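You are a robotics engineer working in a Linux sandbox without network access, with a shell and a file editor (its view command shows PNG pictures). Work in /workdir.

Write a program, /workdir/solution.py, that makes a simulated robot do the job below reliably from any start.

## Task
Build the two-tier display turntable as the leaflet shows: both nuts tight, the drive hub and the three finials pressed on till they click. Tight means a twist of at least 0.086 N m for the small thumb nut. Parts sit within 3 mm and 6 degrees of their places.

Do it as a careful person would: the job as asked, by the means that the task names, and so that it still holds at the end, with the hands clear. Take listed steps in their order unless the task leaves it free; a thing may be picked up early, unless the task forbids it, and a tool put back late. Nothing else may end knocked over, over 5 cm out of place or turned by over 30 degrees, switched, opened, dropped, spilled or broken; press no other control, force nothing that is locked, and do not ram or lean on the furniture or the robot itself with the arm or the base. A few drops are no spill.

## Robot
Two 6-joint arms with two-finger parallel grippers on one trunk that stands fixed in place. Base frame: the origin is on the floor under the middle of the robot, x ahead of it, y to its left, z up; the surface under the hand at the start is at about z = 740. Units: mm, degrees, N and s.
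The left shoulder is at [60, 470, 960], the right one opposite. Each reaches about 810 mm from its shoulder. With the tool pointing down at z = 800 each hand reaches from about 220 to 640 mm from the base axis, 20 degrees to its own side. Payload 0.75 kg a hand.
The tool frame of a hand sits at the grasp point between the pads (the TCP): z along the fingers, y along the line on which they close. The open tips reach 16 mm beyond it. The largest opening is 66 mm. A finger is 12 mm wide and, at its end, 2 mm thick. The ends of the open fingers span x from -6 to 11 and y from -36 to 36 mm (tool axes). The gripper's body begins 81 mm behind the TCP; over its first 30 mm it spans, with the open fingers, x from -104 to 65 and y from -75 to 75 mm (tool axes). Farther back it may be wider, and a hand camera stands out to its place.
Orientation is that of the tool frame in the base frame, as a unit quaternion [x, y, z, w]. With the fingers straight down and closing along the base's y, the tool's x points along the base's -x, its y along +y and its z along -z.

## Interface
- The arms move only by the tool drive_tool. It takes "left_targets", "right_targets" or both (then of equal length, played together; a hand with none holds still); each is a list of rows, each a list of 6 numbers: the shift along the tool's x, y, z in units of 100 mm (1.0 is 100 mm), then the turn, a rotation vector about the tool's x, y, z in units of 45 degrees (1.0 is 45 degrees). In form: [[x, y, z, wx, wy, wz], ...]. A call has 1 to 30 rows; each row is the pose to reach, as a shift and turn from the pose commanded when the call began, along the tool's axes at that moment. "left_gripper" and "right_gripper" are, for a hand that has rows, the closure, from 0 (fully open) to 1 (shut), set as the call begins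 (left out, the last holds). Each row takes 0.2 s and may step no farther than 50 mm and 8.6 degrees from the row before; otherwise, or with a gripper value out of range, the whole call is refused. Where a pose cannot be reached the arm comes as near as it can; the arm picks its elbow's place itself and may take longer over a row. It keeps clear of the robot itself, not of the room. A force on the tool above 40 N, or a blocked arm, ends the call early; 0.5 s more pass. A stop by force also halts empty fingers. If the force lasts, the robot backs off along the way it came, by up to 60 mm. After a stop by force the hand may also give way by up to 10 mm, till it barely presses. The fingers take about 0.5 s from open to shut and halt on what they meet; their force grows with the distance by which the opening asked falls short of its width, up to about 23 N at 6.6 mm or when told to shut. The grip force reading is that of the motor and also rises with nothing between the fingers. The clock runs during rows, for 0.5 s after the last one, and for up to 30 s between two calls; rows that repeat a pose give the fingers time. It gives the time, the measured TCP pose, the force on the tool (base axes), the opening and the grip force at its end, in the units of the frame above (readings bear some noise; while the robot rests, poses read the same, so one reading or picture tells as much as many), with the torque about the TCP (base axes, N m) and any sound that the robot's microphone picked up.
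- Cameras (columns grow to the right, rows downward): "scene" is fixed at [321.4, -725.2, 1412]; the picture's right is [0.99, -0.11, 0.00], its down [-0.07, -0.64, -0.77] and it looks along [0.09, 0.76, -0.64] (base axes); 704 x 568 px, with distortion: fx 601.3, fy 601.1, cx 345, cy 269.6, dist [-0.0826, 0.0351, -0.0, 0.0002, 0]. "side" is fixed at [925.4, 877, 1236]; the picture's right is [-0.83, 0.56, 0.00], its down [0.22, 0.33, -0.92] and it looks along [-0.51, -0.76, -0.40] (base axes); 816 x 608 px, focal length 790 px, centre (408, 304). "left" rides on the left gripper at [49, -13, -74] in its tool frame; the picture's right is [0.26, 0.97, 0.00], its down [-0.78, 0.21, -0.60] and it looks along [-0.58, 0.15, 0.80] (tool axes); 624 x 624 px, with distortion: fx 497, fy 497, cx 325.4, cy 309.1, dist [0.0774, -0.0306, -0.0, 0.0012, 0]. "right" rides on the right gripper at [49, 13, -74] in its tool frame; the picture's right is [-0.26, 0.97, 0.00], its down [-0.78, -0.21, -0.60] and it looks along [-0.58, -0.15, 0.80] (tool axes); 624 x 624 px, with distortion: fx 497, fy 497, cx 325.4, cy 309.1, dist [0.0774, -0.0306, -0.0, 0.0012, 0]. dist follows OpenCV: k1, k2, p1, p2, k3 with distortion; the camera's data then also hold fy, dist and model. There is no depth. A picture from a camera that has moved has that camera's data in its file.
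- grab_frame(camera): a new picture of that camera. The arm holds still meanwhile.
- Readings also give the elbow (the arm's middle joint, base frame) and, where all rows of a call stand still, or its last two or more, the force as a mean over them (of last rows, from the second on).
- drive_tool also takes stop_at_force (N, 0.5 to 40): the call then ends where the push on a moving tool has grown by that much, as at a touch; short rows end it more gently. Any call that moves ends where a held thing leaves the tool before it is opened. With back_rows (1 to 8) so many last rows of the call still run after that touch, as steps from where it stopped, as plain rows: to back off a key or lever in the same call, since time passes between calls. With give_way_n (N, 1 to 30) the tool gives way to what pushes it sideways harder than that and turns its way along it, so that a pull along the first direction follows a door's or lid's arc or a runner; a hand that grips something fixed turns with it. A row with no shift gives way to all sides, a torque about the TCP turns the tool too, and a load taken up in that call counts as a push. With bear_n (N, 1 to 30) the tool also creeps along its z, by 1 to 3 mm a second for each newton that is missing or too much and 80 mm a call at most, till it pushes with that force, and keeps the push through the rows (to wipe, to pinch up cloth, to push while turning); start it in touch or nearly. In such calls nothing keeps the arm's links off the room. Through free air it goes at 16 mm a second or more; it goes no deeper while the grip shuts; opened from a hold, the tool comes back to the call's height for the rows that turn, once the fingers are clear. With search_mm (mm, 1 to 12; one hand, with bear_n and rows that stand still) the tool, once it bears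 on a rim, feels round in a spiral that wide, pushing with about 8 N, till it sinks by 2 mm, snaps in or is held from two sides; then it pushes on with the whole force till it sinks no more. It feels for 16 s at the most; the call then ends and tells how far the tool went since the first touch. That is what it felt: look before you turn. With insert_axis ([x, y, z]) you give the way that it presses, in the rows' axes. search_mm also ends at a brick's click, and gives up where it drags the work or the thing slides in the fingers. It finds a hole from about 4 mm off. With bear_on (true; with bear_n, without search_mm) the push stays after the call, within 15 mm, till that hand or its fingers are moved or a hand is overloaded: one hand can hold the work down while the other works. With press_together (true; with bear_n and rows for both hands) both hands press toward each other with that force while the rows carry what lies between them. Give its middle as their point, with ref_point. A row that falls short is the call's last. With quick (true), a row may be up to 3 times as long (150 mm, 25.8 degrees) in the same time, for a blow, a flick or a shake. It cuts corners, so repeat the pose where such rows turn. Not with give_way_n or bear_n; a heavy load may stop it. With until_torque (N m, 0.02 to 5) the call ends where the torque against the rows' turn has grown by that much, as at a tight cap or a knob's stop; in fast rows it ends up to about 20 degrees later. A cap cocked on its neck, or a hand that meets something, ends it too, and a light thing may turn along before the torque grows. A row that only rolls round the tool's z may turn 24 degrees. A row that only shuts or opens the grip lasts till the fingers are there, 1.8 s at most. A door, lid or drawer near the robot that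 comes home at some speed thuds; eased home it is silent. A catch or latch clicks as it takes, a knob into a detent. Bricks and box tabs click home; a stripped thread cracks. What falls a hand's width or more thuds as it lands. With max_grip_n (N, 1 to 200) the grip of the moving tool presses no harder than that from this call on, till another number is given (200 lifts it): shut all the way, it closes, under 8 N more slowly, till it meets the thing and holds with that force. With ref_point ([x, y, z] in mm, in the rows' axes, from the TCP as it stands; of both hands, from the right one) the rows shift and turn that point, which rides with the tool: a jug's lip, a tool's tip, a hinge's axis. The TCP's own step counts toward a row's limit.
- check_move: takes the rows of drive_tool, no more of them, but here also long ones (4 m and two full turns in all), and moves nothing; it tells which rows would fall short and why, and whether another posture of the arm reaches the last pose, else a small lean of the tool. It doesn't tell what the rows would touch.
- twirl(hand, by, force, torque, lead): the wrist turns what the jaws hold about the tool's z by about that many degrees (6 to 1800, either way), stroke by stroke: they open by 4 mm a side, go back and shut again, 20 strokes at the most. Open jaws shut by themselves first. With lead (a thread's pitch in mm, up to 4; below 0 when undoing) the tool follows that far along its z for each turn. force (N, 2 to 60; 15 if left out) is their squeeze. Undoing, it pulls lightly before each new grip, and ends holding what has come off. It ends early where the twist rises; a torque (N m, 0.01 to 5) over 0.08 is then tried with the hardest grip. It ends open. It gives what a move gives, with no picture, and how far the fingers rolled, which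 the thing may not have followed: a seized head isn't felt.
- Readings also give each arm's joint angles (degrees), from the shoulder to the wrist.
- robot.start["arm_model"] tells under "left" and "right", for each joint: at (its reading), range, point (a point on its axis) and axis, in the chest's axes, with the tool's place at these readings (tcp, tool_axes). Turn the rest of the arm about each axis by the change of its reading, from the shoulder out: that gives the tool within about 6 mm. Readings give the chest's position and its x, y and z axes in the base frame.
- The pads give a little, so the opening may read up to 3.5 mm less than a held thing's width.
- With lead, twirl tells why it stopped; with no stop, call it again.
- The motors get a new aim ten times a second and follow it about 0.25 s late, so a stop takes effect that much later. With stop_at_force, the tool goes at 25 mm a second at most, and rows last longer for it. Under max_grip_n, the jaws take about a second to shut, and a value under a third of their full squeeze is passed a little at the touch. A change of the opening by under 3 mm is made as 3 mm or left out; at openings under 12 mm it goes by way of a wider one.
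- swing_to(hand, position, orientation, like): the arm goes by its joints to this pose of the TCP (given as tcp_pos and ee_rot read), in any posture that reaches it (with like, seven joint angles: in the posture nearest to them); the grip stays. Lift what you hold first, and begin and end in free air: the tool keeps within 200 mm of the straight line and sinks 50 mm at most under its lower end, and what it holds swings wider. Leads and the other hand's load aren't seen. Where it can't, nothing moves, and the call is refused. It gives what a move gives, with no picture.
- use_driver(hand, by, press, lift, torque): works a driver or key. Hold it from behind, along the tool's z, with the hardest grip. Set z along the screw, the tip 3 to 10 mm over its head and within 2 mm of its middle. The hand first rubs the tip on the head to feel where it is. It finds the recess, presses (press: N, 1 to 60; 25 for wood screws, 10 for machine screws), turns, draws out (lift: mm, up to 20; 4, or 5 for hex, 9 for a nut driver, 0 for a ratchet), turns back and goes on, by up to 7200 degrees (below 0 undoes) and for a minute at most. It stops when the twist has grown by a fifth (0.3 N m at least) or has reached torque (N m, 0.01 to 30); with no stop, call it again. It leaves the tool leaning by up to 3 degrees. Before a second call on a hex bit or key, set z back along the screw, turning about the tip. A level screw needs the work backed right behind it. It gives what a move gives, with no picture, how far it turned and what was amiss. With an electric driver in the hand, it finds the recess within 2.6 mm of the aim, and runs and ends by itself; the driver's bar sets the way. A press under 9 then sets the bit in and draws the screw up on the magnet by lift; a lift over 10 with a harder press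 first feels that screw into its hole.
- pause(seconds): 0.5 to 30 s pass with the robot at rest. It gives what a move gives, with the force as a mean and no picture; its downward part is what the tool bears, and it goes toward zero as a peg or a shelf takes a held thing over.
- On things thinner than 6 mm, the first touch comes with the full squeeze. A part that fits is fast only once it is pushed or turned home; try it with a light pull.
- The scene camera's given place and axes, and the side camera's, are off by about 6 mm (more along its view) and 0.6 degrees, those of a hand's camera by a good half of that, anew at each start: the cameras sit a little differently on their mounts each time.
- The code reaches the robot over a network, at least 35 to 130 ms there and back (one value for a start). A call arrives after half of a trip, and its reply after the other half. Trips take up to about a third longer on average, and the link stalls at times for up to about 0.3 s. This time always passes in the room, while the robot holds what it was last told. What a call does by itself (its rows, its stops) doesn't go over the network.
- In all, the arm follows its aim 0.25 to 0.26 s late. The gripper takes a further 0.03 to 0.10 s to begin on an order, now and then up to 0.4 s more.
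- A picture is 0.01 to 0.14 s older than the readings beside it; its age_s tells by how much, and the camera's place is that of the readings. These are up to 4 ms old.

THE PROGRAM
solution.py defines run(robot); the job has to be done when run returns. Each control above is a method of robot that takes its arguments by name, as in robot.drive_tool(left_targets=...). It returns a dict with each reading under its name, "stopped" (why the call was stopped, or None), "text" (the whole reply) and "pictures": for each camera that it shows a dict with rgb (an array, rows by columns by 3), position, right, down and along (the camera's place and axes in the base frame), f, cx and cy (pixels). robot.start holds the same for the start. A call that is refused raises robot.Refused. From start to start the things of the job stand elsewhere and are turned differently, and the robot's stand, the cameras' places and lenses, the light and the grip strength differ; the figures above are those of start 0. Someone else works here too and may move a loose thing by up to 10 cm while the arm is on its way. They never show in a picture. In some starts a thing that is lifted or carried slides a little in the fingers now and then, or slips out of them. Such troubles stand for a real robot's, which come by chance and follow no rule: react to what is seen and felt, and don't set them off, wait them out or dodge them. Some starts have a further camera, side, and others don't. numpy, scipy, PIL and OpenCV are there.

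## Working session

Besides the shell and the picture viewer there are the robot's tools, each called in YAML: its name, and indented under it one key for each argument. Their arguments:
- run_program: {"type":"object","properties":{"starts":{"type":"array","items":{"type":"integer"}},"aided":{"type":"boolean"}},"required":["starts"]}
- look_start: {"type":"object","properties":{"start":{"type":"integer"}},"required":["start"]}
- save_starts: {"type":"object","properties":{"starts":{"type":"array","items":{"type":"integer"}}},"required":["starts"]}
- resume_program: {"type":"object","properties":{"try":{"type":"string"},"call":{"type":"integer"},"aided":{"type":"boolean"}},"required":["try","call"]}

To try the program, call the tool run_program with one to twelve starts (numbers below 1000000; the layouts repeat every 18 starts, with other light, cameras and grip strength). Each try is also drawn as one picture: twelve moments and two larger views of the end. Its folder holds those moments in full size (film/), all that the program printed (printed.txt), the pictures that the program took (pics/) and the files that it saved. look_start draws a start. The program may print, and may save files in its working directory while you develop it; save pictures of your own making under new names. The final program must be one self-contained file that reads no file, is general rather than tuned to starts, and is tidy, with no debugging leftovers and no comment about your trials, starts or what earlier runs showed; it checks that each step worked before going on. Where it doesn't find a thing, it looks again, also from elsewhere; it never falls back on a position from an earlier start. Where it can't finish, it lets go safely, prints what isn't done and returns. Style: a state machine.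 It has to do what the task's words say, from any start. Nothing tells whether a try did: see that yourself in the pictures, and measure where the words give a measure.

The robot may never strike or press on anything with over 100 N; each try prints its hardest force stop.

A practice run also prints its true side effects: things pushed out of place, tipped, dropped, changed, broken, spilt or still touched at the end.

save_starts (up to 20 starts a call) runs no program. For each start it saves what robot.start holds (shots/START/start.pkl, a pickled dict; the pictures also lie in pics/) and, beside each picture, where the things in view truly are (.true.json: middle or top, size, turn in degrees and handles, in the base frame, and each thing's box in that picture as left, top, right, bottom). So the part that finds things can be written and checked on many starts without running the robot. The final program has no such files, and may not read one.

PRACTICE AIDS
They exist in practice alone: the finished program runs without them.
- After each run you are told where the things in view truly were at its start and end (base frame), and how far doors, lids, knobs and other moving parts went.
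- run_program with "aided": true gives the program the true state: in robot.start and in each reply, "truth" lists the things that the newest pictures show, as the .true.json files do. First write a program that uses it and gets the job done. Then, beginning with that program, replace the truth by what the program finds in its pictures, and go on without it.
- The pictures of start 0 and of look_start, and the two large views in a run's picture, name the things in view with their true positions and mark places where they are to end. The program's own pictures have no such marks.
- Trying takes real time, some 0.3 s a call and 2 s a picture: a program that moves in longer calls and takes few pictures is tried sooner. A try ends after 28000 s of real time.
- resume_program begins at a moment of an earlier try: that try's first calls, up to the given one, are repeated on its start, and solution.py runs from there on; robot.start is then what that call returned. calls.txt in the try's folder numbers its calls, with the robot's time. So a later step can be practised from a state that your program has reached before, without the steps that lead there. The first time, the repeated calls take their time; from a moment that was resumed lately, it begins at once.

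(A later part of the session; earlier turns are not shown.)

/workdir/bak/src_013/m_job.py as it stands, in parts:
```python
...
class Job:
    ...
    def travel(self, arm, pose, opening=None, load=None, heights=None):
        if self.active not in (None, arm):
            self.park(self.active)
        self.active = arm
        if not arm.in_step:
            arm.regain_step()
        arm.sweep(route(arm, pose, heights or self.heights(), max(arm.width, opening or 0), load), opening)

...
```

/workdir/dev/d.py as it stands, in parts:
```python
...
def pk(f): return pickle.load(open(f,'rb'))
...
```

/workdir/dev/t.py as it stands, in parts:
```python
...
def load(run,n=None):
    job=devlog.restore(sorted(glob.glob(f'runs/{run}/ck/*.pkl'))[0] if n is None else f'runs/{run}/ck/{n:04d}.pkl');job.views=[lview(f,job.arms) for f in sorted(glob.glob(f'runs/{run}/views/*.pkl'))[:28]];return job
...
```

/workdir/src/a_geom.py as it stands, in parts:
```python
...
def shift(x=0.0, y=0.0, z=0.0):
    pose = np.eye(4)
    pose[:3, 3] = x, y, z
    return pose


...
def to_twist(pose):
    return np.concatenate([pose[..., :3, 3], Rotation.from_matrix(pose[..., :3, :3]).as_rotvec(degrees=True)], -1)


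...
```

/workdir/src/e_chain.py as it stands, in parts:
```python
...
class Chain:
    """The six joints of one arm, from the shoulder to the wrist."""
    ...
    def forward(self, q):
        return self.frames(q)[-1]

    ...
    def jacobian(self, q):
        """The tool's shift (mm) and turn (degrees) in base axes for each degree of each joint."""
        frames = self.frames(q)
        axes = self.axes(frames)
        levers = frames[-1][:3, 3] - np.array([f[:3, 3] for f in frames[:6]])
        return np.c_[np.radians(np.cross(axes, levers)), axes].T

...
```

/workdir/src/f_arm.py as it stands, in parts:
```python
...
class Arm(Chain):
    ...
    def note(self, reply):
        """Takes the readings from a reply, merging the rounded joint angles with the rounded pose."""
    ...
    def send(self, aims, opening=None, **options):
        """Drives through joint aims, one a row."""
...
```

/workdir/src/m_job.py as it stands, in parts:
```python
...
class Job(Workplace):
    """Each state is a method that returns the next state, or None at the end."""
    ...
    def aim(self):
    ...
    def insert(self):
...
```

run_program:
  starts: [1]

```text
start 1: the program ran to its end; ended at 133 s after 144 calls; force stops 0; side effects: none; picture: runs/015_start1/film.png
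truly, at the start (base frame, mm): green gear motor middle [310.0, 14.0, 767.0], turned 179.0 degrees; roller bracket middle [357.0, 77.0, 766.0], turned 162.0 degrees; orange roller middle [365.0, -65.0, 762.0], turned 6.0 degrees; roller bracket middle [295.0, 329.0, 766.0], turned -164.0 degrees; orange roller middle [365.0, -123.0, 762.0], turned 6.0 degrees; roller bracket middle [296.0, 425.0, 766.0], turned -82.0 degrees; orange roller middle [365.0, -181.0, 762.0], turned 6.0 degrees; roller bracket middle [344.0, 252.0, 766.0], turned -143.0 degrees; orange roller middle [365.0, -239.0, 762.0], turned 6.0 degrees; black platter middle [517.0, 432.0, 767.0], turned -13.0 degrees; pillar middle [505.0, -60.0, 788.0], turned -90.0 degrees; pillar middle [505.0, -110.0, 788.0], turned -90.0 degrees; pillar middle [505.0, -160.0, 788.0], turned -90.0 degrees; white upper tier middle [595.0, -220.0, 771.0], turned -90.0 degrees; small thumb nut middle [436.0, -326.0, 755.0], turned -45.0 degrees; small thumb nut middle [543.0, -317.0, 755.0], turned -23.0 degrees
truly, at the end (base frame, mm): green gear motor middle [310.0, 14.0, 767.0], turned 179.0 degrees; roller bracket middle [357.0, 77.0, 766.0], turned 162.0 degrees; orange roller middle [365.0, -65.0, 762.0], turned 6.0 degrees; roller bracket middle [295.0, 329.0, 766.0], turned -164.0 degrees; orange roller middle [365.0, -123.0, 762.0], turned 6.0 degrees; roller bracket middle [296.0, 425.0, 766.0], turned -82.0 degrees; orange roller middle [365.0, -181.0, 762.0], turned 6.0 degrees; roller bracket middle [344.0, 252.0, 766.0], turned -143.0 degrees; orange roller middle [365.0, -239.0, 762.0], turned 6.0 degrees; black platter middle [517.0, 432.0, 767.0], turned -13.0 degrees; pillar middle [505.0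, -60.0, 788.0], turned -90.0 degrees; pillar middle [505.0, -110.0, 788.0], turned -90.0 degrees; pillar middle [505.0, -160.0, 788.0], turned -90.0 degrees; white upper tier middle [595.0, -220.0, 771.0], turned -90.0 degrees; small thumb nut middle [436.0, -326.0, 755.0], turned -45.0 degrees; small thumb nut middle [543.0, -317.0, 755.0], turned -23.0 degrees
row1 dt 0.81 std [0. 0. 0. 0. 0. 0.] dstd [0. 0. 0. 0. 0. 0.]
    j4 [0. 0. 0. 0. 0. 0. 0. 0. 0. 0. 0. 0. 0. 0. 0. 0. 0. 0. 0. 0. 0. 0. 0. 0. 0. 0. 0. 0. 0. 0.]
    j5 [-0. -0. -0. -0. -0. -0. -0. -0. -0. -0. -0. -0. -0. -0. -0. -0. -0. -0. -0. -0. -0. -0. -0. -0. -0. -0. -0. -0. -0. -0.]
row6 dt 1.8 std [0. 0. 0. 0. 0. 0.] dstd [0. 0. 0. 0. 0. 0.]
    j4 [ 0.  0.  0.  0.  0.  0.  0.  0. -0. -0. -0. -0. -0. -0.]
    j5 [ 0.  0.  0.  0.  0.  0.  0.  0. -0. -0. -0. -0. -0. -0.]
pause dt 1.1 std [0.   0.   0.   0.01 0.01 0.  ] dstd [0.   0.   0.   0.01 0.   0.  ]
    j4 [ 0.01  0.01  0.01  0.01 -0.01 -0.01]
    j5 [ 0.    0.    0.    0.   -0.01 -0.01]
other dt 0.8 std [0. 0. 0. 0. 0. 0.] dstd [0. 0. 0. 0. 0. 0.]
    j4 [0. 0. 0. 0. 0. 0. 0. 0.]
    j5 [0. 0. 0. 0. 0. 0. 0. 0.]
stopf dt 0.81 std [0. 0. 0. 0. 0. 0.] dstd [0. 0. 0. 0. 0. 0.]
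    j4 [-0. -0. -0. -0. -0. -0. -0. -0. -0. -0. -0. -0. -0. -0.]
    j5 [0. 0. 0. 0. 0. 0. 0. 0. 0. 0. 0. 0. 0. 0.]
quick dt 0.8 std [0. 0. 0. 0. 0. 0.] dstd [0. 0. 0. 0. 0. 0.]
    j4 [-0. -0. -0. -0. -0. -0. -0. -0. -0. -0. -0. -0. -0. -0.]
    j5 [0. 0. 0. 0. 0. 0. 0. 0. 0. 0. 0. 0. 0. 0.]
torque dt 0.82 std [0. 0. 0. 0. 0. 0.] dstd [0. 0. 0. 0. 0. 0.]
    j4 [ 0.  0.  0. -0. -0. -0. -0. -0. -0. -0. -0. -0. -0. -0.]
    j5 [ 0.01  0.01  0.01 -0.   -0.   -0.   -0.   -0.   -0.   -0.   -0.   -0.   -0.   -0.  ]
giveway dt 0.81 std [0. 0. 0. 0. 0. 0.] dstd [0. 0. 0. 0. 0. 0.]
    j4 [-0. -0. -0. -0. -0. -0. -0. -0. -0. -0. -0. -0. -0. -0.]
    j5 [-0. -0. -0. -0. -0. -0. -0. -0. -0. -0. -0. -0. -0. -0.]
grip dt 0.82 std [0. 0. 0. 0. 0. 0.] dstd [0. 0. 0. 0. 0. 0.]
    j4 [-0. -0. -0. -0. -0. -0. -0. -0. -0. -0. -0. -0. -0. -0.]
    j5 [-0. -0. -0. -0. -0. -0. -0. -0. -0. -0. -0. -0. -0. -0.]
swing dt 0.8 std [0. 0. 0. 0. 0. 0.] dstd [0. 0. 0. 0. 0. 0.]
    j4 [ 0.  0.  0.  0.  0.  0.  0.  0.  0.  0.  0.  0.  0. -0.]
    j5 [ 0.  0.  0.  0.  0.  0.  0.  0.  0.  0.  0.  0.  0. -0.]
```

```bash
cd /workdir; cat runs/015_start1/printed.txt | cut -c1-220
```

```text
row1 dt 0.81 std [0. 0. 0. 0. 0. 0.] dstd [0. 0. 0. 0. 0. 0.]
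    j4 [0. 0. 0. 0. 0. 0. 0. 0. 0. 0. 0. 0. 0. 0. 0. 0. 0. 0. 0. 0. 0. 0. 0. 0. 0. 0. 0. 0. 0. 0.]
    j5 [-0. -0. -0. -0. -0. -0. -0. -0. -0. -0. -0. -0. -0. -0. -0. -0. -0. -0. -0. -0. -0. -0. -0. -0. -0. -0. -0. -0. -0. -0.]
row6 dt 1.8 std [0. 0. 0. 0. 0. 0.] dstd [0. 0. 0. 0. 0. 0.]
    j4 [ 0.  0.  0.  0.  0.  0.  0.  0. -0. -0. -0. -0. -0. -0.]
    j5 [ 0.  0.  0.  0.  0.  0.  0.  0. -0. -0. -0. -0. -0. -0.]
pause dt 1.1 std [0.   0.   0.   0.01 0.01 0.  ] dstd [0.   0.   0.   0.01 0.   0.  ]
    j4 [ 0.01  0.01  0.01  0.01 -0.01 -0.01]
    j5 [ 0.    0.    0.    0.   -0.01 -0.01]
other dt 0.8 std [0. 0. 0. 0. 0. 0.] dstd [0. 0. 0. 0. 0. 0.]
    j4 [0. 0. 0. 0. 0. 0. 0. 0.]
    j5 [0. 0. 0. 0. 0. 0. 0. 0.]
stopf dt 0.81 std [0. 0. 0. 0. 0. 0.] dstd [0. 0. 0. 0. 0. 0.]
    j4 [-0. -0. -0. -0. -0. -0. -0. -0. -0. -0. -0. -0. -0. -0.]
    j5 [0. 0. 0. 0. 0. 0. 0. 0. 0. 0. 0. 0. 0. 0.]
quick dt 0.8 std [0. 0. 0. 0. 0. 0.] dstd [0. 0. 0. 0. 0. 0.]
    j4 [-0. -0. -0. -0. -0. -0. -0. -0. -0. -0. -0. -0. -0. -0.]
    j5 [0. 0. 0. 0. 0. 0. 0. 0. 0. 0. 0. 0. 0. 0.]
torque dt 0.82 std [0. 0. 0. 0. 0. 0.] dstd [0. 0. 0. 0. 0. 0.]
    j4 [ 0.  0.  0. -0. -0. -0. -0. -0. -0. -0. -0. -0. -0. -0.]
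    j5 [ 0.01  0.01  0.01 -0.   -0.   -0.   -0.   -0.   -0.   -0.   -0.   -0.   -0.   -0.  ]
giveway dt 0.81 std [0. 0. 0. 0. 0. 0.] dstd [0. 0. 0. 0. 0. 0.]
    j4 [-0. -0. -0. -0. -0. -0. -0. -0. -0. -0. -0. -0. -0. -0.]
    j5 [-0. -0. -0. -0. -0. -0. -0. -0. -0. -0. -0. -0. -0. -0.]
grip dt 0.82 std [0. 0. 0. 0. 0. 0.] dstd [0. 0. 0. 0. 0. 0.]
    j4 [-0. -0. -0. -0. -0. -0. -0. -0. -0. -0. -0. -0. -0. -0.]
    j5 [-0. -0. -0. -0. -0. -0. -0. -0. -0. -0. -0. -0. -0. -0.]
swing dt 0.8 std [0. 0. 0. 0. 0. 0.] dstd [0. 0. 0. 0. 0. 0.]
    j4 [ 0.  0.  0.  0.  0.  0.  0.  0.  0.  0.  0.  0.  0. -0.]
    j5 [ 0.  0.  0.  0.  0.  0.  0.  0.  0.  0.  0.  0.  0. -0.]
```

```bash
cd /workdir; cat > solution.py <<'EOF'
import os,sys
os.environ['OMP_NUM_THREADS']=os.environ['OPENBLAS_NUM_THREADS']='1'
sys.path.insert(0,'/workdir/src')
import devlog,m_job,pickle
from m_job import *
def run(robot):
    job=Job(robot);a=job.arms[0]
    job.travel(a,shift(480,130,930)@TOOL_DOWN)
    A=a.aim.copy();out={}
    def sw(q):
        P=a.forward(q);a.note(robot.swing_to(hand='left',position=P[:3,3].tolist(),orientation=Rotation.from_matrix(P[:3,:3]).as_quat().tolist(),like=np.insert(q,2,0).tolist()));a.aim=q
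    def test(name,f,n=16,period=2):
        Q=[]
        for i in range(n):
            f(i);Q.append(np.r_[a.q-a.aim,a.q,a.reply['left_contact_force'],a.reply['left_wrist_torque']])
        Q=np.array(Q);out[name]=Q
        print(name,'std',np.sqrt(np.mean([Q[2+k::period,:6].var(0,ddof=1) for k in range(period)],0)),'mean',*[Q[2+k::period,:6].mean(0) for k in range(period)])
    W=np.array([0,0,0,1,1,1.]);ALL=np.array([1,3,1.5,1,1,1])
    s=lambda i:(-1)**i
    test('wrist1',lambda i:a.send([A+s(i)*W]))
    test('wrist1rest',lambda i:a.send([A+s(i)*W]*5))
    test('wristramp',lambda i:a.send(list(np.linspace(a.aim,A+s(i)*W,7)[1:])))
    test('all',lambda i:a.send([A+s(i)*ALL]))
    test('swing',lambda i:sw(A+s(i)*ALL))
    test('stopf',lambda i:a.send([A+s(i)*W],stop_at_force=40))
    test('quick',lambda i:a.send([A+s(i)*W],quick=True))
    a.send([A])
    for e in (0.001,0.02,0.1,0.2):
        test(f'tiny{e}',lambda i:a.send([A+s(i)*e*W]),12)
    test('creep',lambda i:a.send([A+i*0.1*W]),24,1)
    print(out['creep'][:,9:12].T-A[3:,None])
    pickle.dump(out,open('out.pkl','wb'))
EOF
```

```text
(no output)
```

run_program:
  starts: [1]

```text
start 1: the program ran to its end; ended at 193 s after 187 calls; force stops 0; side effects: none; picture: runs/016_start1/film.png
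truly, at the start (base frame, mm): green gear motor middle [310.0, 14.0, 767.0], turned 179.0 degrees; roller bracket middle [357.0, 77.0, 766.0], turned 162.0 degrees; orange roller middle [365.0, -65.0, 762.0], turned 6.0 degrees; roller bracket middle [295.0, 329.0, 766.0], turned -164.0 degrees; orange roller middle [365.0, -123.0, 762.0], turned 6.0 degrees; roller bracket middle [296.0, 425.0, 766.0], turned -82.0 degrees; orange roller middle [365.0, -181.0, 762.0], turned 6.0 degrees; roller bracket middle [344.0, 252.0, 766.0], turned -143.0 degrees; orange roller middle [365.0, -239.0, 762.0], turned 6.0 degrees; black platter middle [517.0, 432.0, 767.0], turned -13.0 degrees; pillar middle [505.0, -60.0, 788.0], turned -90.0 degrees; pillar middle [505.0, -110.0, 788.0], turned -90.0 degrees; pillar middle [505.0, -160.0, 788.0], turned -90.0 degrees; white upper tier middle [595.0, -220.0, 771.0], turned -90.0 degrees; small thumb nut middle [436.0, -326.0, 755.0], turned -45.0 degrees; small thumb nut middle [543.0, -317.0, 755.0], turned -23.0 degrees
truly, at the end (base frame, mm): green gear motor middle [310.0, 14.0, 767.0], turned 179.0 degrees; roller bracket middle [357.0, 77.0, 766.0], turned 162.0 degrees; orange roller middle [365.0, -65.0, 762.0], turned 6.0 degrees; roller bracket middle [295.0, 329.0, 766.0], turned -164.0 degrees; orange roller middle [365.0, -123.0, 762.0], turned 6.0 degrees; roller bracket middle [296.0, 425.0, 766.0], turned -82.0 degrees; orange roller middle [365.0, -181.0, 762.0], turned 6.0 degrees; roller bracket middle [344.0, 252.0, 766.0], turned -143.0 degrees; orange roller middle [365.0, -239.0, 762.0], turned 6.0 degrees; black platter middle [517.0, 432.0, 767.0], turned -13.0 degrees; pillar middle [505.0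, -60.0, 788.0], turned -90.0 degrees; pillar middle [505.0, -110.0, 788.0], turned -90.0 degrees; pillar middle [505.0, -160.0, 788.0], turned -90.0 degrees; white upper tier middle [595.0, -220.0, 771.0], turned -90.0 degrees; small thumb nut middle [436.0, -326.0, 755.0], turned -45.0 degrees; small thumb nut middle [543.0, -317.0, 755.0], turned -23.0 degrees
wrist1 std [0.04 0.05 0.27 0.15 0.32 0.14] mean [ 0.01  1.09 -0.2  -0.19  0.07 -0.3 ] [ 0.01  1.09 -0.24  0.22  0.75  0.15]
wrist1rest std [0.01 0.01 0.17 0.14 0.31 0.16] mean [-0.05  1.16  0.89 -0.1  -0.46 -0.32] [-0.06  1.17  0.82  0.22 -0.05 -0.  ]
wristramp std [0.02 0.01 0.21 0.1  0.2  0.19] mean [-0.07  1.16  1.26 -0.16 -0.81 -0.33] [-0.08  1.17  1.07  0.21 -0.33  0.05]
all std [0.14 0.4  0.78 0.12 0.36 0.19] mean [-0.15 -0.2   1.26 -0.23 -0.99 -0.31] [ 0.09  2.32  1.97  0.26 -0.45 -0.04]
swing std [0.05 0.11 0.19 0.13 0.14 0.1 ] mean [-0.17  0.27  0.01 -0.14 -0.29 -0.24] [0.18 2.93 0.54 0.16 0.42 0.22]
stopf std [0.01 0.01 0.24 0.14 0.28 0.18] mean [-0.07  0.67  0.69 -0.16 -0.36 -0.37] [-0.06  0.69  0.72  0.25  0.09  0.15]
quick std [0.02 0.04 0.22 0.14 0.22 0.17] mean [-0.05  0.7   0.71 -0.2  -0.62 -0.41] [-0.05  0.7   0.75  0.21  0.04  0.07]
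tiny0.001 std [0. 0. 0. 0. 0. 0.] mean [-0.04  0.75  0.87  0.01 -0.16 -0.23] [-0.04  0.75  0.86  0.01 -0.16 -0.23]
tiny0.02 std [0.   0.   0.03 0.01 0.   0.  ] mean [-0.06  0.75  0.75 -0.01 -0.01 -0.12] [-0.06  0.76  0.73  0.03  0.03 -0.08]
tiny0.1 std [0.01 0.01 0.14 0.03 0.08 0.  ] mean [-0.05  0.75  0.77 -0.14 -0.22 -0.23] [-0.05  0.75  0.78  0.06 -0.01 -0.03]
tiny0.2 std [0.01 0.01 0.09 0.05 0.18 0.01] mean [-0.05  0.75  1.1  -0.21 -0.52 -0.32] [-0.05  0.74  1.13  0.08 -0.16  0.07]
creep std [0.02 0.01 0.24 0.11 0.2  0.11] mean [-0.02  0.75  1.35 -0.29 -0.66 -0.13]
[[-0.11  0.09  0.09  0.1   0.1   0.1   0.11  0.34  0.42  0.61  0.7   0.81  0.9   1.1   1.1   1.22  1.38  1.51  1.59  1.62  1.68  1.7   1.7   2.24]
 [-0.57 -0.56 -0.56 -0.07 -0.07 -0.07 -0.12 -0.18 -0.18 -0.07  0.21  0.44  0.6   0.73  0.73  0.73  0.73  1.36  1.15  1.25  1.25  1.55  1.55  2.12]
 [-0.12 -0.1  -0.1   0.29  0.29  0.29  0.36  0.7   0.88  0.88  0.88  0.87  1.26  1.29  1.29  1.29  1.59  1.6   1.6   1.7   1.7   1.88  1.98  2.11]]
```

```bash
cd /workdir; cat runs/016_start1/printed.txt | cut -c1-220
```

```text
wrist1 std [0.04 0.05 0.27 0.15 0.32 0.14] mean [ 0.01  1.09 -0.2  -0.19  0.07 -0.3 ] [ 0.01  1.09 -0.24  0.22  0.75  0.15]
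wrist1rest std [0.01 0.01 0.17 0.14 0.31 0.16] mean [-0.05  1.16  0.89 -0.1  -0.46 -0.32] [-0.06  1.17  0.82  0.22 -0.05 -0.  ]
wristramp std [0.02 0.01 0.21 0.1  0.2  0.19] mean [-0.07  1.16  1.26 -0.16 -0.81 -0.33] [-0.08  1.17  1.07  0.21 -0.33  0.05]
all std [0.14 0.4  0.78 0.12 0.36 0.19] mean [-0.15 -0.2   1.26 -0.23 -0.99 -0.31] [ 0.09  2.32  1.97  0.26 -0.45 -0.04]
swing std [0.05 0.11 0.19 0.13 0.14 0.1 ] mean [-0.17  0.27  0.01 -0.14 -0.29 -0.24] [0.18 2.93 0.54 0.16 0.42 0.22]
stopf std [0.01 0.01 0.24 0.14 0.28 0.18] mean [-0.07  0.67  0.69 -0.16 -0.36 -0.37] [-0.06  0.69  0.72  0.25  0.09  0.15]
quick std [0.02 0.04 0.22 0.14 0.22 0.17] mean [-0.05  0.7   0.71 -0.2  -0.62 -0.41] [-0.05  0.7   0.75  0.21  0.04  0.07]
tiny0.001 std [0. 0. 0. 0. 0. 0.] mean [-0.04  0.75  0.87  0.01 -0.16 -0.23] [-0.04  0.75  0.86  0.01 -0.16 -0.23]
tiny0.02 std [0.   0.   0.03 0.01 0.   0.  ] mean [-0.06  0.75  0.75 -0.01 -0.01 -0.12] [-0.06  0.76  0.73  0.03  0.03 -0.08]
tiny0.1 std [0.01 0.01 0.14 0.03 0.08 0.  ] mean [-0.05  0.75  0.77 -0.14 -0.22 -0.23] [-0.05  0.75  0.78  0.06 -0.01 -0.03]
tiny0.2 std [0.01 0.01 0.09 0.05 0.18 0.01] mean [-0.05  0.75  1.1  -0.21 -0.52 -0.32] [-0.05  0.74  1.13  0.08 -0.16  0.07]
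creep std [0.02 0.01 0.24 0.11 0.2  0.11] mean [-0.02  0.75  1.35 -0.29 -0.66 -0.13]
[[-0.11  0.09  0.09  0.1   0.1   0.1   0.11  0.34  0.42  0.61  0.7   0.81  0.9   1.1   1.1   1.22  1.38  1.51  1.59  1.62  1.68  1.7   1.7   2.24]
 [-0.57 -0.56 -0.56 -0.07 -0.07 -0.07 -0.12 -0.18 -0.18 -0.07  0.21  0.44  0.6   0.73  0.73  0.73  0.73  1.36  1.15  1.25  1.25  1.55  1.55  2.12]
 [-0.12 -0.1  -0.1   0.29  0.29  0.29  0.36  0.7   0.88  0.88  0.88  0.87  1.26  1.29  1.29  1.29  1.59  1.6   1.6   1.7   1.7   1.88  1.98  2.11]]
```

```bash
cd /workdir; export OMP_NUM_THREADS=1 OPENBLAS_NUM_THREADS=1; cat > dev/n1.py <<'EOF'
from t import *
out=pk('runs/016_start1/out.pkl');c=Chain('left');K=JOINT_STIFFNESS
def tau(q,F,T):
    J=c.jacobian(q);return np.degrees(J[:3].T@F)/1000+J[3:].T@T
for name in ('wrist1rest','all','swing','tiny0.02','tiny0.1','creep'):
    Q=out[name];T=np.array([tau(r[6:12],r[12:15],r[15:18]) for r in Q]);N=Q[:,:6]-np.degrees(T/K)
    print(name)
    for j in range(6): print('  ',j,N[:16,j])
    if name=='swing': print(T[:6])
EOF
python dev/n1.py; sed -n 1,30p runs/016_start1/calls.txt | cut -c1-200 | tail -3
```

```text
wrist1rest
   0 [-0.35 -1.14 -0.24 -0.51 -0.02 -0.49 -0.41 -0.86  0.41  0.89 -0.8  -0.5  -0.08  0.5   0.22  0.36]
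   1 [1.26 1.54 1.07 1.43 1.39 1.14 0.74 1.12 1.45 1.04 1.4  1.29 0.93 1.54 1.08 0.83]
   2 [ 0.29  0.78  0.41  1.26  1.51  1.02  0.43  0.91  1.96  0.59  1.28  1.19  0.29  1.39  0.94 -0.28]
   3 [-0.15 -1.88  0.34 -0.96  0.43 -0.87 -0.31 -1.27  1.11  1.03 -0.91 -1.12  0.43  0.63  0.73  0.51]
   4 [ 0.35  1.97 -0.74  2.13  2.73 -0.05 -1.73 -0.2   2.25 -1.57  1.15  0.89 -2.25  1.68  0.27 -3.79]
   5 [-0.34  0.05 -0.08 -0.12 -0.21 -0.41 -0.23  0.04  0.24 -0.18 -0.24 -0.46 -0.05 -0.28 -0.12 -0.08]
all
   0 [-0.27 -0.08  0.59 -0.51 -0.17 -0.08  0.14 -0.12  0.2  -0.55 -0.38 -0.3   0.54  0.51  0.27  0.17]
   1 [-0.03  0.76  0.09  2.23  0.77  1.65 -0.29  1.48 -0.51  1.33  0.09  2.31  0.18  1.62  0.52  1.78]
   2 [1.77 2.91 1.52 0.78 0.15 1.96 2.26 2.45 2.49 2.3  1.9  0.76 1.33 2.28 0.97 1.  ]
   3 [ 0.04 -0.98  1.58 -1.17  0.15 -0.59  0.76 -1.26  0.92 -0.96 -0.39 -0.8   1.74  0.24  0.23  0.07]
   4 [-0.24 -0.56 -0.57  0.22 -0.09 -0.51 -0.64 -0.87 -0.7  -0.96 -1.06 -0.26 -0.64 -0.45 -0.14 -0.35]
   5 [ 0.1   0.14  0.09 -0.45 -0.38 -0.23  0.    0.02 -0.19 -0.21 -0.32 -0.74 -0.32  0.04 -0.08 -0.12]
swing
   0 [-0.51  0.23  0.2  -0.2  -0.87  0.3  -0.39  0.18  0.55 -0.24  0.33 -0.14  0.27 -0.39 -0.25  0.22]
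   1 [0.58 2.7  0.75 2.47 0.58 2.35 0.59 2.49 0.54 2.39 0.6  2.39 0.55 2.4  0.58 2.59]
   2 [ 0.3  -0.06 -0.22  0.03  0.35  0.28  0.28  0.14  0.29  0.65  0.37  0.53  0.38  0.39  0.43 -0.1 ]
   3 [-0.43 -0.35  0.65 -0.82 -0.41 -0.21 -0.4  -0.36  1.1  -0.76  0.85 -1.03  1.4  -1.84  0.2  -0.3 ]
   4 [ 0.59  0.78 -0.37  0.58  0.17  0.51  0.28  0.95 -0.04  0.85  0.29  0.24  0.02  0.26  0.26  0.79]
   5 [-0.39 -0.07 -0.1   0.14 -0.09  0.33 -0.04  0.02 -0.06 -0.04 -0.22  0.03 -0.22 -0.13 -0.18  0.01]
[[ 0.24 -1.41 -1.31  0.07 -0.63  0.01]
 [-0.03  2.1   0.98  0.08 -0.03  0.03]
 [-0.23 -1.14 -0.3  -0.16  0.19 -0.02]
 [ 0.26  2.6   1.35  0.19 -0.08  0.01]
 [ 0.5  -1.6  -1.19  0.08 -0.23 -0.02]
 [-0.08  2.45  1.22  0.05 -0.    0.01]]
tiny0.02
   0 [ 0.23 -0.48  0.21  0.46 -0.21  0.12  0.91  0.08  0.06 -0.11 -0.38 -0.11]
   1 [0.31 0.4  0.84 0.9  0.77 0.84 0.86 0.86 0.59 0.45 0.42 0.3 ]
   2 [-0.27 -0.19  0.8   0.85  0.73  0.74  0.84  0.79  0.12 -0.08 -0.1  -0.44]
   3 [ 0.89 -0.26  0.78  1.51  0.39  0.63  2.06  0.76  0.5   0.45 -0.15  0.43]
   4 [-4.5  -4.06 -0.14  0.01 -0.25 -0.39  0.06 -0.22 -3.17 -3.78 -3.83 -4.63]
   5 [-0.06  0.03 -0.01  0.03  0.05  0.15  0.17  0.15 -0.01  0.21  0.17 -0.08]
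tiny0.1
   0 [-0.25 -0.01 -0.06 -0.36 -0.21 -0.23 -0.24 -0.09  0.93 -0.19 -0.66 -0.12]
   1 [0.96 0.87 0.57 0.53 0.65 0.55 1.04 1.07 0.71 0.28 0.75 0.34]
   2 [ 0.8   0.79 -0.01 -0.04  0.03 -0.01  0.98  1.36  0.85  0.05  0.88 -0.13]
   3 [-0.15 -0.25  0.33 -0.13  0.05  0.25 -0.05 -0.65  1.77  0.16 -0.76  0.28]
   4 [-0.16 -0.04 -3.26 -2.98 -3.3  -2.91  0.68  1.79 -0.59 -3.26 -0.59 -4.22]
   5 [-0.14 -0.02 -0.17 -0.26 -0.35 -0.26 -0.23 -0.07 -0.17 -0.2  -0.06 -0.21]
creep
   0 [ 0.46 -0.25  0.14 -0.94  0.32 -0.03  1.29  0.08  0.37 -0.02  0.53  0.21  0.04 -0.59 -0.03  0.37]
   1 [0.86 0.64 0.42 0.33 0.41 0.78 1.05 0.87 0.93 0.58 0.28 0.36 0.45 0.26 0.51 0.36]
   2 [1.22 0.96 0.6  0.05 0.11 1.03 2.1  1.78 2.24 1.56 0.9  0.84 0.77 0.63 0.93 0.65]
   3 [ 0.21  0.18  0.7  -1.14  0.63  0.    2.38  0.37  0.76  0.19  0.97  0.65  0.32 -0.53  0.24  0.8 ]
   4 [-1.43 -2.15 -3.35 -4.63 -4.67 -0.74  1.88  0.49  1.2  -1.38 -3.89 -3.34 -3.75 -3.63 -2.88 -3.93]
   5 [-0.   -0.26 -0.19  0.27  0.   -0.04 -0.02  0.28  0.12  0.16 -0.22 -0.28  0.31 -0.01  0.01 -0.19]
28 32.8 s drive_tool
29 34.4 s drive_tool
30 36.0 s drive_tool
```

```bash
cd /workdir; python - <<'EOF'
s=open('solution.py').read()
i=s.index("    test('wrist1',")
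s=s[:i]+'''    test('rows',lambda i:a.send([A+s(i)*ALL]),50)
    test('mixed',lambda i:sw(A-ALL) if i%2 else a.send([A+ALL]),30)
    test('swing',lambda i:sw(A+s(i)*ALL),30)
    test('swingw',lambda i:sw(A+s(i)*W),24)
    sw(A-W)
    test('screep',lambda i:sw(A+i*0.1*W),30,1)
    sw(A-ALL)
    test('screepall',lambda i:sw(A+i*0.1*np.ones(6)),30,1)
    sw(A-W);sw(A)
    def roll(i): a.note(robot.drive_tool(left_targets=[[0,0,0,0,0,0.002]]))
    test('roll',roll,30,1)
    sw(A-W);sw(A)
    def roll(i): a.note(robot.drive_tool(left_targets=[[0,0,0,0,0,0.1*s(i)]]))
    test('roll2',roll,20,2)
    out['A']=A
    pickle.dump(out,open('out.pkl','wb'))
'''
open('solution.py','w').write(s)
EOF
```

```text
(no output)
```

run_program:
  starts: [1]

```text
start 1: the program ran to its end; ended at 226 s after 252 calls; force stops 0; side effects: none; picture: runs/017_start1/film.png
truly, at the start (base frame, mm): green gear motor middle [310.0, 14.0, 767.0], turned 179.0 degrees; roller bracket middle [357.0, 77.0, 766.0], turned 162.0 degrees; orange roller middle [365.0, -65.0, 762.0], turned 6.0 degrees; roller bracket middle [295.0, 329.0, 766.0], turned -164.0 degrees; orange roller middle [365.0, -123.0, 762.0], turned 6.0 degrees; roller bracket middle [296.0, 425.0, 766.0], turned -82.0 degrees; orange roller middle [365.0, -181.0, 762.0], turned 6.0 degrees; roller bracket middle [344.0, 252.0, 766.0], turned -143.0 degrees; orange roller middle [365.0, -239.0, 762.0], turned 6.0 degrees; black platter middle [517.0, 432.0, 767.0], turned -13.0 degrees; pillar middle [505.0, -60.0, 788.0], turned -90.0 degrees; pillar middle [505.0, -110.0, 788.0], turned -90.0 degrees; pillar middle [505.0, -160.0, 788.0], turned -90.0 degrees; white upper tier middle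 [595.0, -220.0, 771.0], turned -90.0 degrees; small thumb nut middle [436.0, -326.0, 755.0], turned -45.0 degrees; small thumb nut middle [543.0, -317.0, 755.0], turned -23.0 degrees
truly, at the end (base frame, mm): green gear motor middle [310.0, 14.0, 767.0], turned 179.0 degrees; roller bracket middle [357.0, 77.0, 766.0], turned 162.0 degrees; orange roller middle [365.0, -65.0, 762.0], turned 6.0 degrees; roller bracket middle [295.0, 329.0, 766.0], turned -164.0 degrees; orange roller middle [365.0, -123.0, 762.0], turned 6.0 degrees; roller bracket middle [296.0, 425.0, 766.0], turned -82.0 degrees; orange roller middle [365.0, -181.0, 762.0], turned 6.0 degrees; roller bracket middle [344.0, 252.0, 766.0], turned -143.0 degrees; orange roller middle [365.0, -239.0, 762.0], turned 6.0 degrees; black platter middle [517.0, 432.0, 767.0], turned -13.0 degrees; pillar middle [505.0, -60.0, 788.0], turned -90.0 degrees; pillar middle [505.0, -110.0, 788.0], turned -90.0 degrees; pillar middle [505.0, -160.0, 788.0], turned -90.0 degrees; white upper tier middle [595.0, -220.0, 771.0], turned -90.0 degrees; small thumb nut middle [436.0, -326.0, 755.0], turned -45.0 degrees; small thumb nut middle [543.0, -317.0, 755.0], turned -23.0 degrees
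rows std [0.19 0.54 0.89 0.12 0.48 0.23] mean [-0.12  0.45 -0.14 -0.09 -0.25 -0.24] [0.19 3.13 0.28 0.24 0.41 0.1 ]
mixed std [0.11 0.26 0.49 0.14 0.3  0.14] mean [-0.18  0.3  -0.06 -0.14 -0.14 -0.2 ] [0.16 2.9  0.59 0.18 0.4  0.21]
swing std [0.04 0.12 0.2  0.11 0.19 0.1 ] mean [-0.18  0.3  -0.09 -0.11 -0.22 -0.28] [0.14 2.96 0.49 0.2  0.52 0.08]
swingw std [0.01 0.03 0.11 0.11 0.23 0.11] mean [-0.08  0.72  0.11 -0.22 -0.04 -0.25] [-0.07  0.72  0.09  0.32  0.6   0.06]
screep std [0.02 0.01 0.16 0.16 0.18 0.1 ] mean [-0.06  0.77  0.39 -0.15 -0.17 -0.19]
screepall std [0.04 0.1  0.19 0.12 0.14 0.07] mean [-0.16  0.46  0.22 -0.08 -0.1  -0.09]
roll std [0.01 0.01 0.14 0.01 0.12 0.72] mean [ 0.23  2.88  0.07 -0.2   0.23 -1.17]
roll2 std [0.01 0.06 0.22 0.01 0.23 0.1 ] mean [ 0.08  2.64  0.36  0.1  -0.02 -4.21] [ 0.08  2.63  0.42  0.09 -0.08 -0.36]
```

```bash
cd /workdir; cat runs/017_start1/printed.txt | cut -c1-220; python - <<'EOF'
import pickle,numpy as np
np.set_printoptions(suppress=True,linewidth=250,precision=2)
o=pickle.load(open('runs/017_start1/out.pkl','rb'));A=o['A'];print(A)
for n in ('rows','mixed','swing'):
    print(n)
    for j in (0,2,3): print(j,o[n][::2,j])
for n,js in (('screep',(2,3,4,5)),('screepall',(0,1,2)),('roll',(0,2,3,4,5)),('roll2',(2,3,4))):
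    print(n)
    for j in js: print(j,o[n][:,6+j]-A[j])
EOF
```

```text
rows std [0.19 0.54 0.89 0.12 0.48 0.23] mean [-0.12  0.45 -0.14 -0.09 -0.25 -0.24] [0.19 3.13 0.28 0.24 0.41 0.1 ]
mixed std [0.11 0.26 0.49 0.14 0.3  0.14] mean [-0.18  0.3  -0.06 -0.14 -0.14 -0.2 ] [0.16 2.9  0.59 0.18 0.4  0.21]
swing std [0.04 0.12 0.2  0.11 0.19 0.1 ] mean [-0.18  0.3  -0.09 -0.11 -0.22 -0.28] [0.14 2.96 0.49 0.2  0.52 0.08]
swingw std [0.01 0.03 0.11 0.11 0.23 0.11] mean [-0.08  0.72  0.11 -0.22 -0.04 -0.25] [-0.07  0.72  0.09  0.32  0.6   0.06]
screep std [0.02 0.01 0.16 0.16 0.18 0.1 ] mean [-0.06  0.77  0.39 -0.15 -0.17 -0.19]
screepall std [0.04 0.1  0.19 0.12 0.14 0.07] mean [-0.16  0.46  0.22 -0.08 -0.1  -0.09]
roll std [0.01 0.01 0.14 0.01 0.12 0.72] mean [ 0.23  2.88  0.07 -0.2   0.23 -1.17]
roll2 std [0.01 0.06 0.22 0.01 0.23 0.1 ] mean [ 0.08  2.64  0.36  0.1  -0.02 -4.21] [ 0.08  2.63  0.42  0.09 -0.08 -0.36]
[38.84 40.09 52.34  0.   86.5  38.82]
rows
0 [-0.17 -0.18  0.17 -0.11 -0.34  0.05 -0.13 -0.1  -0.37 -0.3  -0.27 -0.17  0.27 -0.34 -0.15 -0.03 -0.18 -0.54  0.07 -0.09  0.    0.02 -0.15 -0.25  0.29]
2 [-1.12 -1.23 -0.02 -0.27 -0.45  0.6  -1.81  1.19 -0.   -1.04  1.27  0.27  0.28  0.27 -0.3   0.28 -1.65 -1.13  0.26  0.9   0.76 -0.68 -0.79  0.25 -0.33]
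3 [-0.1  -0.11 -0.2  -0.1  -0.29 -0.03 -0.   -0.18 -0.3  -0.24  0.08 -0.01  0.09 -0.01 -0.08 -0.22 -0.14 -0.21 -0.3  -0.02  0.1  -0.04  0.07  0.01 -0.08]
mixed
0 [ 0.04 -0.44 -0.17 -0.04 -0.07 -0.01 -0.35 -0.23 -0.12 -0.27 -0.14 -0.02 -0.13 -0.15 -0.37]
2 [-0.54 -0.85 -0.56  0.42  0.66 -0.01  0.76  0.07  0.25 -1.31  0.4   0.81 -0.62 -0.83 -0.05]
3 [-0.22 -0.01 -0.12  0.11 -0.34 -0.09 -0.09 -0.07 -0.09 -0.22 -0.21 -0.2   0.01 -0.3  -0.33]
swing
0 [-0.15 -0.23 -0.13 -0.17 -0.19 -0.22 -0.26 -0.19 -0.18 -0.18 -0.15 -0.12 -0.15 -0.2  -0.16]
2 [-0.43 -0.14  0.18 -0.23  0.    0.07  0.09  0.07  0.1  -0.41 -0.01 -0.63 -0.15 -0.04 -0.15]
3 [-0.22  0.   -0.22 -0.11 -0.02 -0.07 -0.01  0.   -0.12 -0.12 -0.19 -0.31 -0.1  -0.08 -0.13]
screep
2 [0.05 0.18 0.17 0.17 0.1  0.1  0.2  0.2  0.46 0.47 0.46 0.46 0.46 0.56 0.56 0.56 0.56 0.56 0.57 0.59 0.46 0.46 0.46 0.47 0.47 0.47 0.17 0.17 0.36 0.38]
3 [-0.03 -0.02 -0.02 -0.02  0.36  0.36  0.38  0.38  0.38  0.99  1.07  1.08  1.08  1.05  1.19  1.2   1.26  1.79  1.8   1.9   1.89  1.88  1.88  2.39  2.39  2.39  2.4   2.4   2.41  2.98]
4 [-0.2  -0.17  0.12  0.12  0.62  0.62  0.62  0.62  0.49  0.72  0.91  0.92  0.92  0.91  1.21  1.21  1.32  1.63  1.64  1.85  1.92  1.92  1.92  1.93  1.93  1.93  2.71  2.7   2.61  2.65]
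5 [-0.41 -0.31  0.21  0.21  0.2   0.2   0.56  0.56  0.57  0.58  0.82  0.89  1.    0.99  1.38  1.41  1.49  1.48  1.49  1.79  1.8   1.87  1.87  2.1   2.1   2.2   2.21  2.6   2.7   2.69]
screepall
0 [-0.22 -0.08  0.05  0.15  0.29  0.29  0.45  0.52  0.68  0.73  0.77  0.9   1.06  1.16  1.27  1.28  1.36  1.55  1.69  1.73  1.86  1.93  2.08  2.1   2.24  2.38  2.4   2.48  2.67  2.78]
1 [0.39 0.65 0.74 0.78 0.76 0.77 1.07 1.05 1.5  1.49 1.52 1.65 1.76 1.76 1.73 1.95 1.96 2.19 2.27 2.29 2.39 2.39 2.57 2.76 2.9  2.87 3.09 3.29 3.33 3.34]
2 [-0.23 -0.14  0.16  0.3   0.97  0.96  0.91  0.97  0.97  1.51  1.47  1.48  1.49  1.5   1.55  1.52  2.    2.05  2.07  2.08  2.26  2.27  2.25  2.27  2.29  2.58  2.59  2.82  3.08  3.07]
roll
0 [0.22 0.22 0.22 0.22 0.22 0.23 0.23 0.23 0.23 0.23 0.21 0.23 0.23 0.23 0.23 0.23 0.23 0.23 0.23 0.24 0.24 0.24 0.25 0.25 0.25 0.25 0.25 0.25 0.24 0.24]
2 [ 0.55  0.55  0.55  0.55 -0.03 -0.13 -0.02 -0.02 -0.02 -0.02 -0.03  0.06  0.06  0.06  0.06  0.06  0.06  0.07  0.07  0.06  0.06  0.06  0.06  0.06  0.06  0.06  0.06  0.06  0.07  0.07]
3 [-0.19 -0.19 -0.19 -0.19 -0.19 -0.21 -0.21 -0.21 -0.21 -0.21 -0.19 -0.19 -0.19 -0.19 -0.19 -0.19 -0.19 -0.19 -0.19 -0.19 -0.19 -0.19 -0.22 -0.22 -0.22 -0.22 -0.22 -0.22 -0.22 -0.22]
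4 [-0.09 -0.09 -0.09 -0.09  0.43  0.5   0.34  0.34  0.34  0.34  0.32  0.2   0.2   0.2   0.2   0.2   0.2   0.21  0.21  0.21  0.21  0.21  0.22  0.22  0.22  0.22  0.22  0.22  0.22  0.22]
5 [-0.11 -0.11 -0.11 -0.11 -0.11 -0.11 -0.49 -0.49 -0.49 -0.49 -0.5  -1.01 -1.01 -1.01 -1.01 -1.01 -1.01 -1.5  -1.5  -1.5  -1.5  -1.5  -1.91 -1.91 -1.91 -1.91 -1.91 -1.91 -2.4  -2.4 ]
roll2
2 [0.31 0.31 0.31 0.31 0.09 0.09 0.09 0.09 0.07 0.45 0.45 0.46 0.5  0.57 0.57 0.58 0.57 0.58 0.61 0.66]
3 [0.12 0.1  0.12 0.1  0.09 0.11 0.08 0.09 0.1  0.07 0.1  0.1  0.09 0.1  0.12 0.09 0.12 0.1  0.11 0.09]
4 [-0.15 -0.16 -0.16 -0.15  0.34  0.34  0.34  0.24  0.21 -0.21 -0.2  -0.18 -0.19 -0.2  -0.19 -0.18 -0.18 -0.17 -0.17 -0.2 ]
```

```bash
cd /workdir; export OMP_NUM_THREADS=1 OPENBLAS_NUM_THREADS=1; cat > dev/n2.py <<'EOF'
from t import *
np.set_printoptions(precision=1,linewidth=250)
c=Chain('left')
o=pk('runs/017_start1/out.pkl');sw=[o['swing'][2+k::2,6:12].mean(0) for k in (0,1)]
for name in ('rows','mixed','swing'):
    E=[]
    for i,r in enumerate(o[name]):
        P=c.forward(r[6:12]);Q=c.forward(sw[i%2]);E.append(np.r_[P[:3,3]-Q[:3,3],to_twist(P@inv(Q))[3:]])
    E=np.array(E);print(name,'std',E.std(0).round(2),'ac',[[float(np.corrcoef(E[l:,j],E[:-l,j])[0,1].round(1)) for j in range(3)] for l in (1,2,3)])
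    if name=='rows':
        for j in range(3): print(E[:30,j])
o=pk('runs/016_start1/out.pkl')
for n in ('wrist1','wrist1rest','wristramp','all','stopf','quick'): print(n,o[n][:,2])
EOF
python dev/n2.py
```

```text
rows std [2.  1.6 2.2 0.1 0.2 0.1] ac [[0.5, 0.2, 0.5], [0.1, 0.0, 0.3], [-0.1, -0.2, 0.2]]
[ 0.9  2.7  1.6  1.9 -1.4  0.2  0.4  2.9  1.1  2.2 -2.   1.2  2.2  0.1 -2.5  0.   2.   3.8  1.8 -1.1 -2.   0.1 -0.8 -2.  -4.4  0.1  0.5  0.1 -0.2  0. ]
[-0.9 -1.6 -1.4 -1.1 -2.7 -1.  -1.3 -0.7  1.8 -0.8 -1.4 -3.  -2.9 -3.1  1.4 -1.3  1.5 -1.2  0.5  1.5  1.9  1.6  0.1 -0.6 -2.7 -4.1  1.   0.1 -0.3 -1.3]
[-3.7  0.5 -0.7  0.8 -0.2 -2.2 -2.5 -1.4  2.5  3.1 -0.6  0.1  0.4 -1.5 -1.9 -2.2 -3.4 -1.5  1.6  0.5 -0.8 -1.3  0.4  0.8 -4.4  1.7  0.4 -0.4  1.2 -2.2]
mixed std [1.1 0.8 0.8 0.1 0.1 0.1] ac [[0.0, -0.1, -0.1], [0.1, -0.2, -0.2], [-0.0, -0.0, -0.0]]
swing std [0.3 0.2 0.3 0.1 0.1 0.1] ac [[0.1, -0.2, -0.1], [-0.1, -0.3, 0.3], [0.1, 0.3, 0.2]]
wrist1 [-0.3 -0.4 -0.4 -0.5  0.  -0.1 -0.1 -0.5 -0.3 -0.2  0.1  0.2 -0.7 -0.5 -0.  -0.1]
wrist1rest [0.2 0.2 0.6 0.7 0.9 1.  1.  0.9 1.3 0.9 0.9 0.9 0.8 0.8 0.9 0.6]
wristramp [0.9 0.9 1.1 1.  1.2 1.1 1.4 1.3 1.5 1.2 1.5 0.8 0.9 0.9 1.2 1.4]
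all [ 1.5  3.2  1.2  1.1 -0.   2.3  2.   2.8  2.2  2.7  1.7  1.1  1.1  2.6  0.7  1.4]
stopf [0.  0.1 0.3 0.4 0.6 0.4 0.4 1.  1.  0.9 0.9 0.9 0.9 0.9 0.8 0.7]
quick [0.4 0.6 0.6 0.6 0.4 0.5 0.8 0.8 0.8 0.8 0.8 0.6 0.6 1.  1.1 1. ]
```

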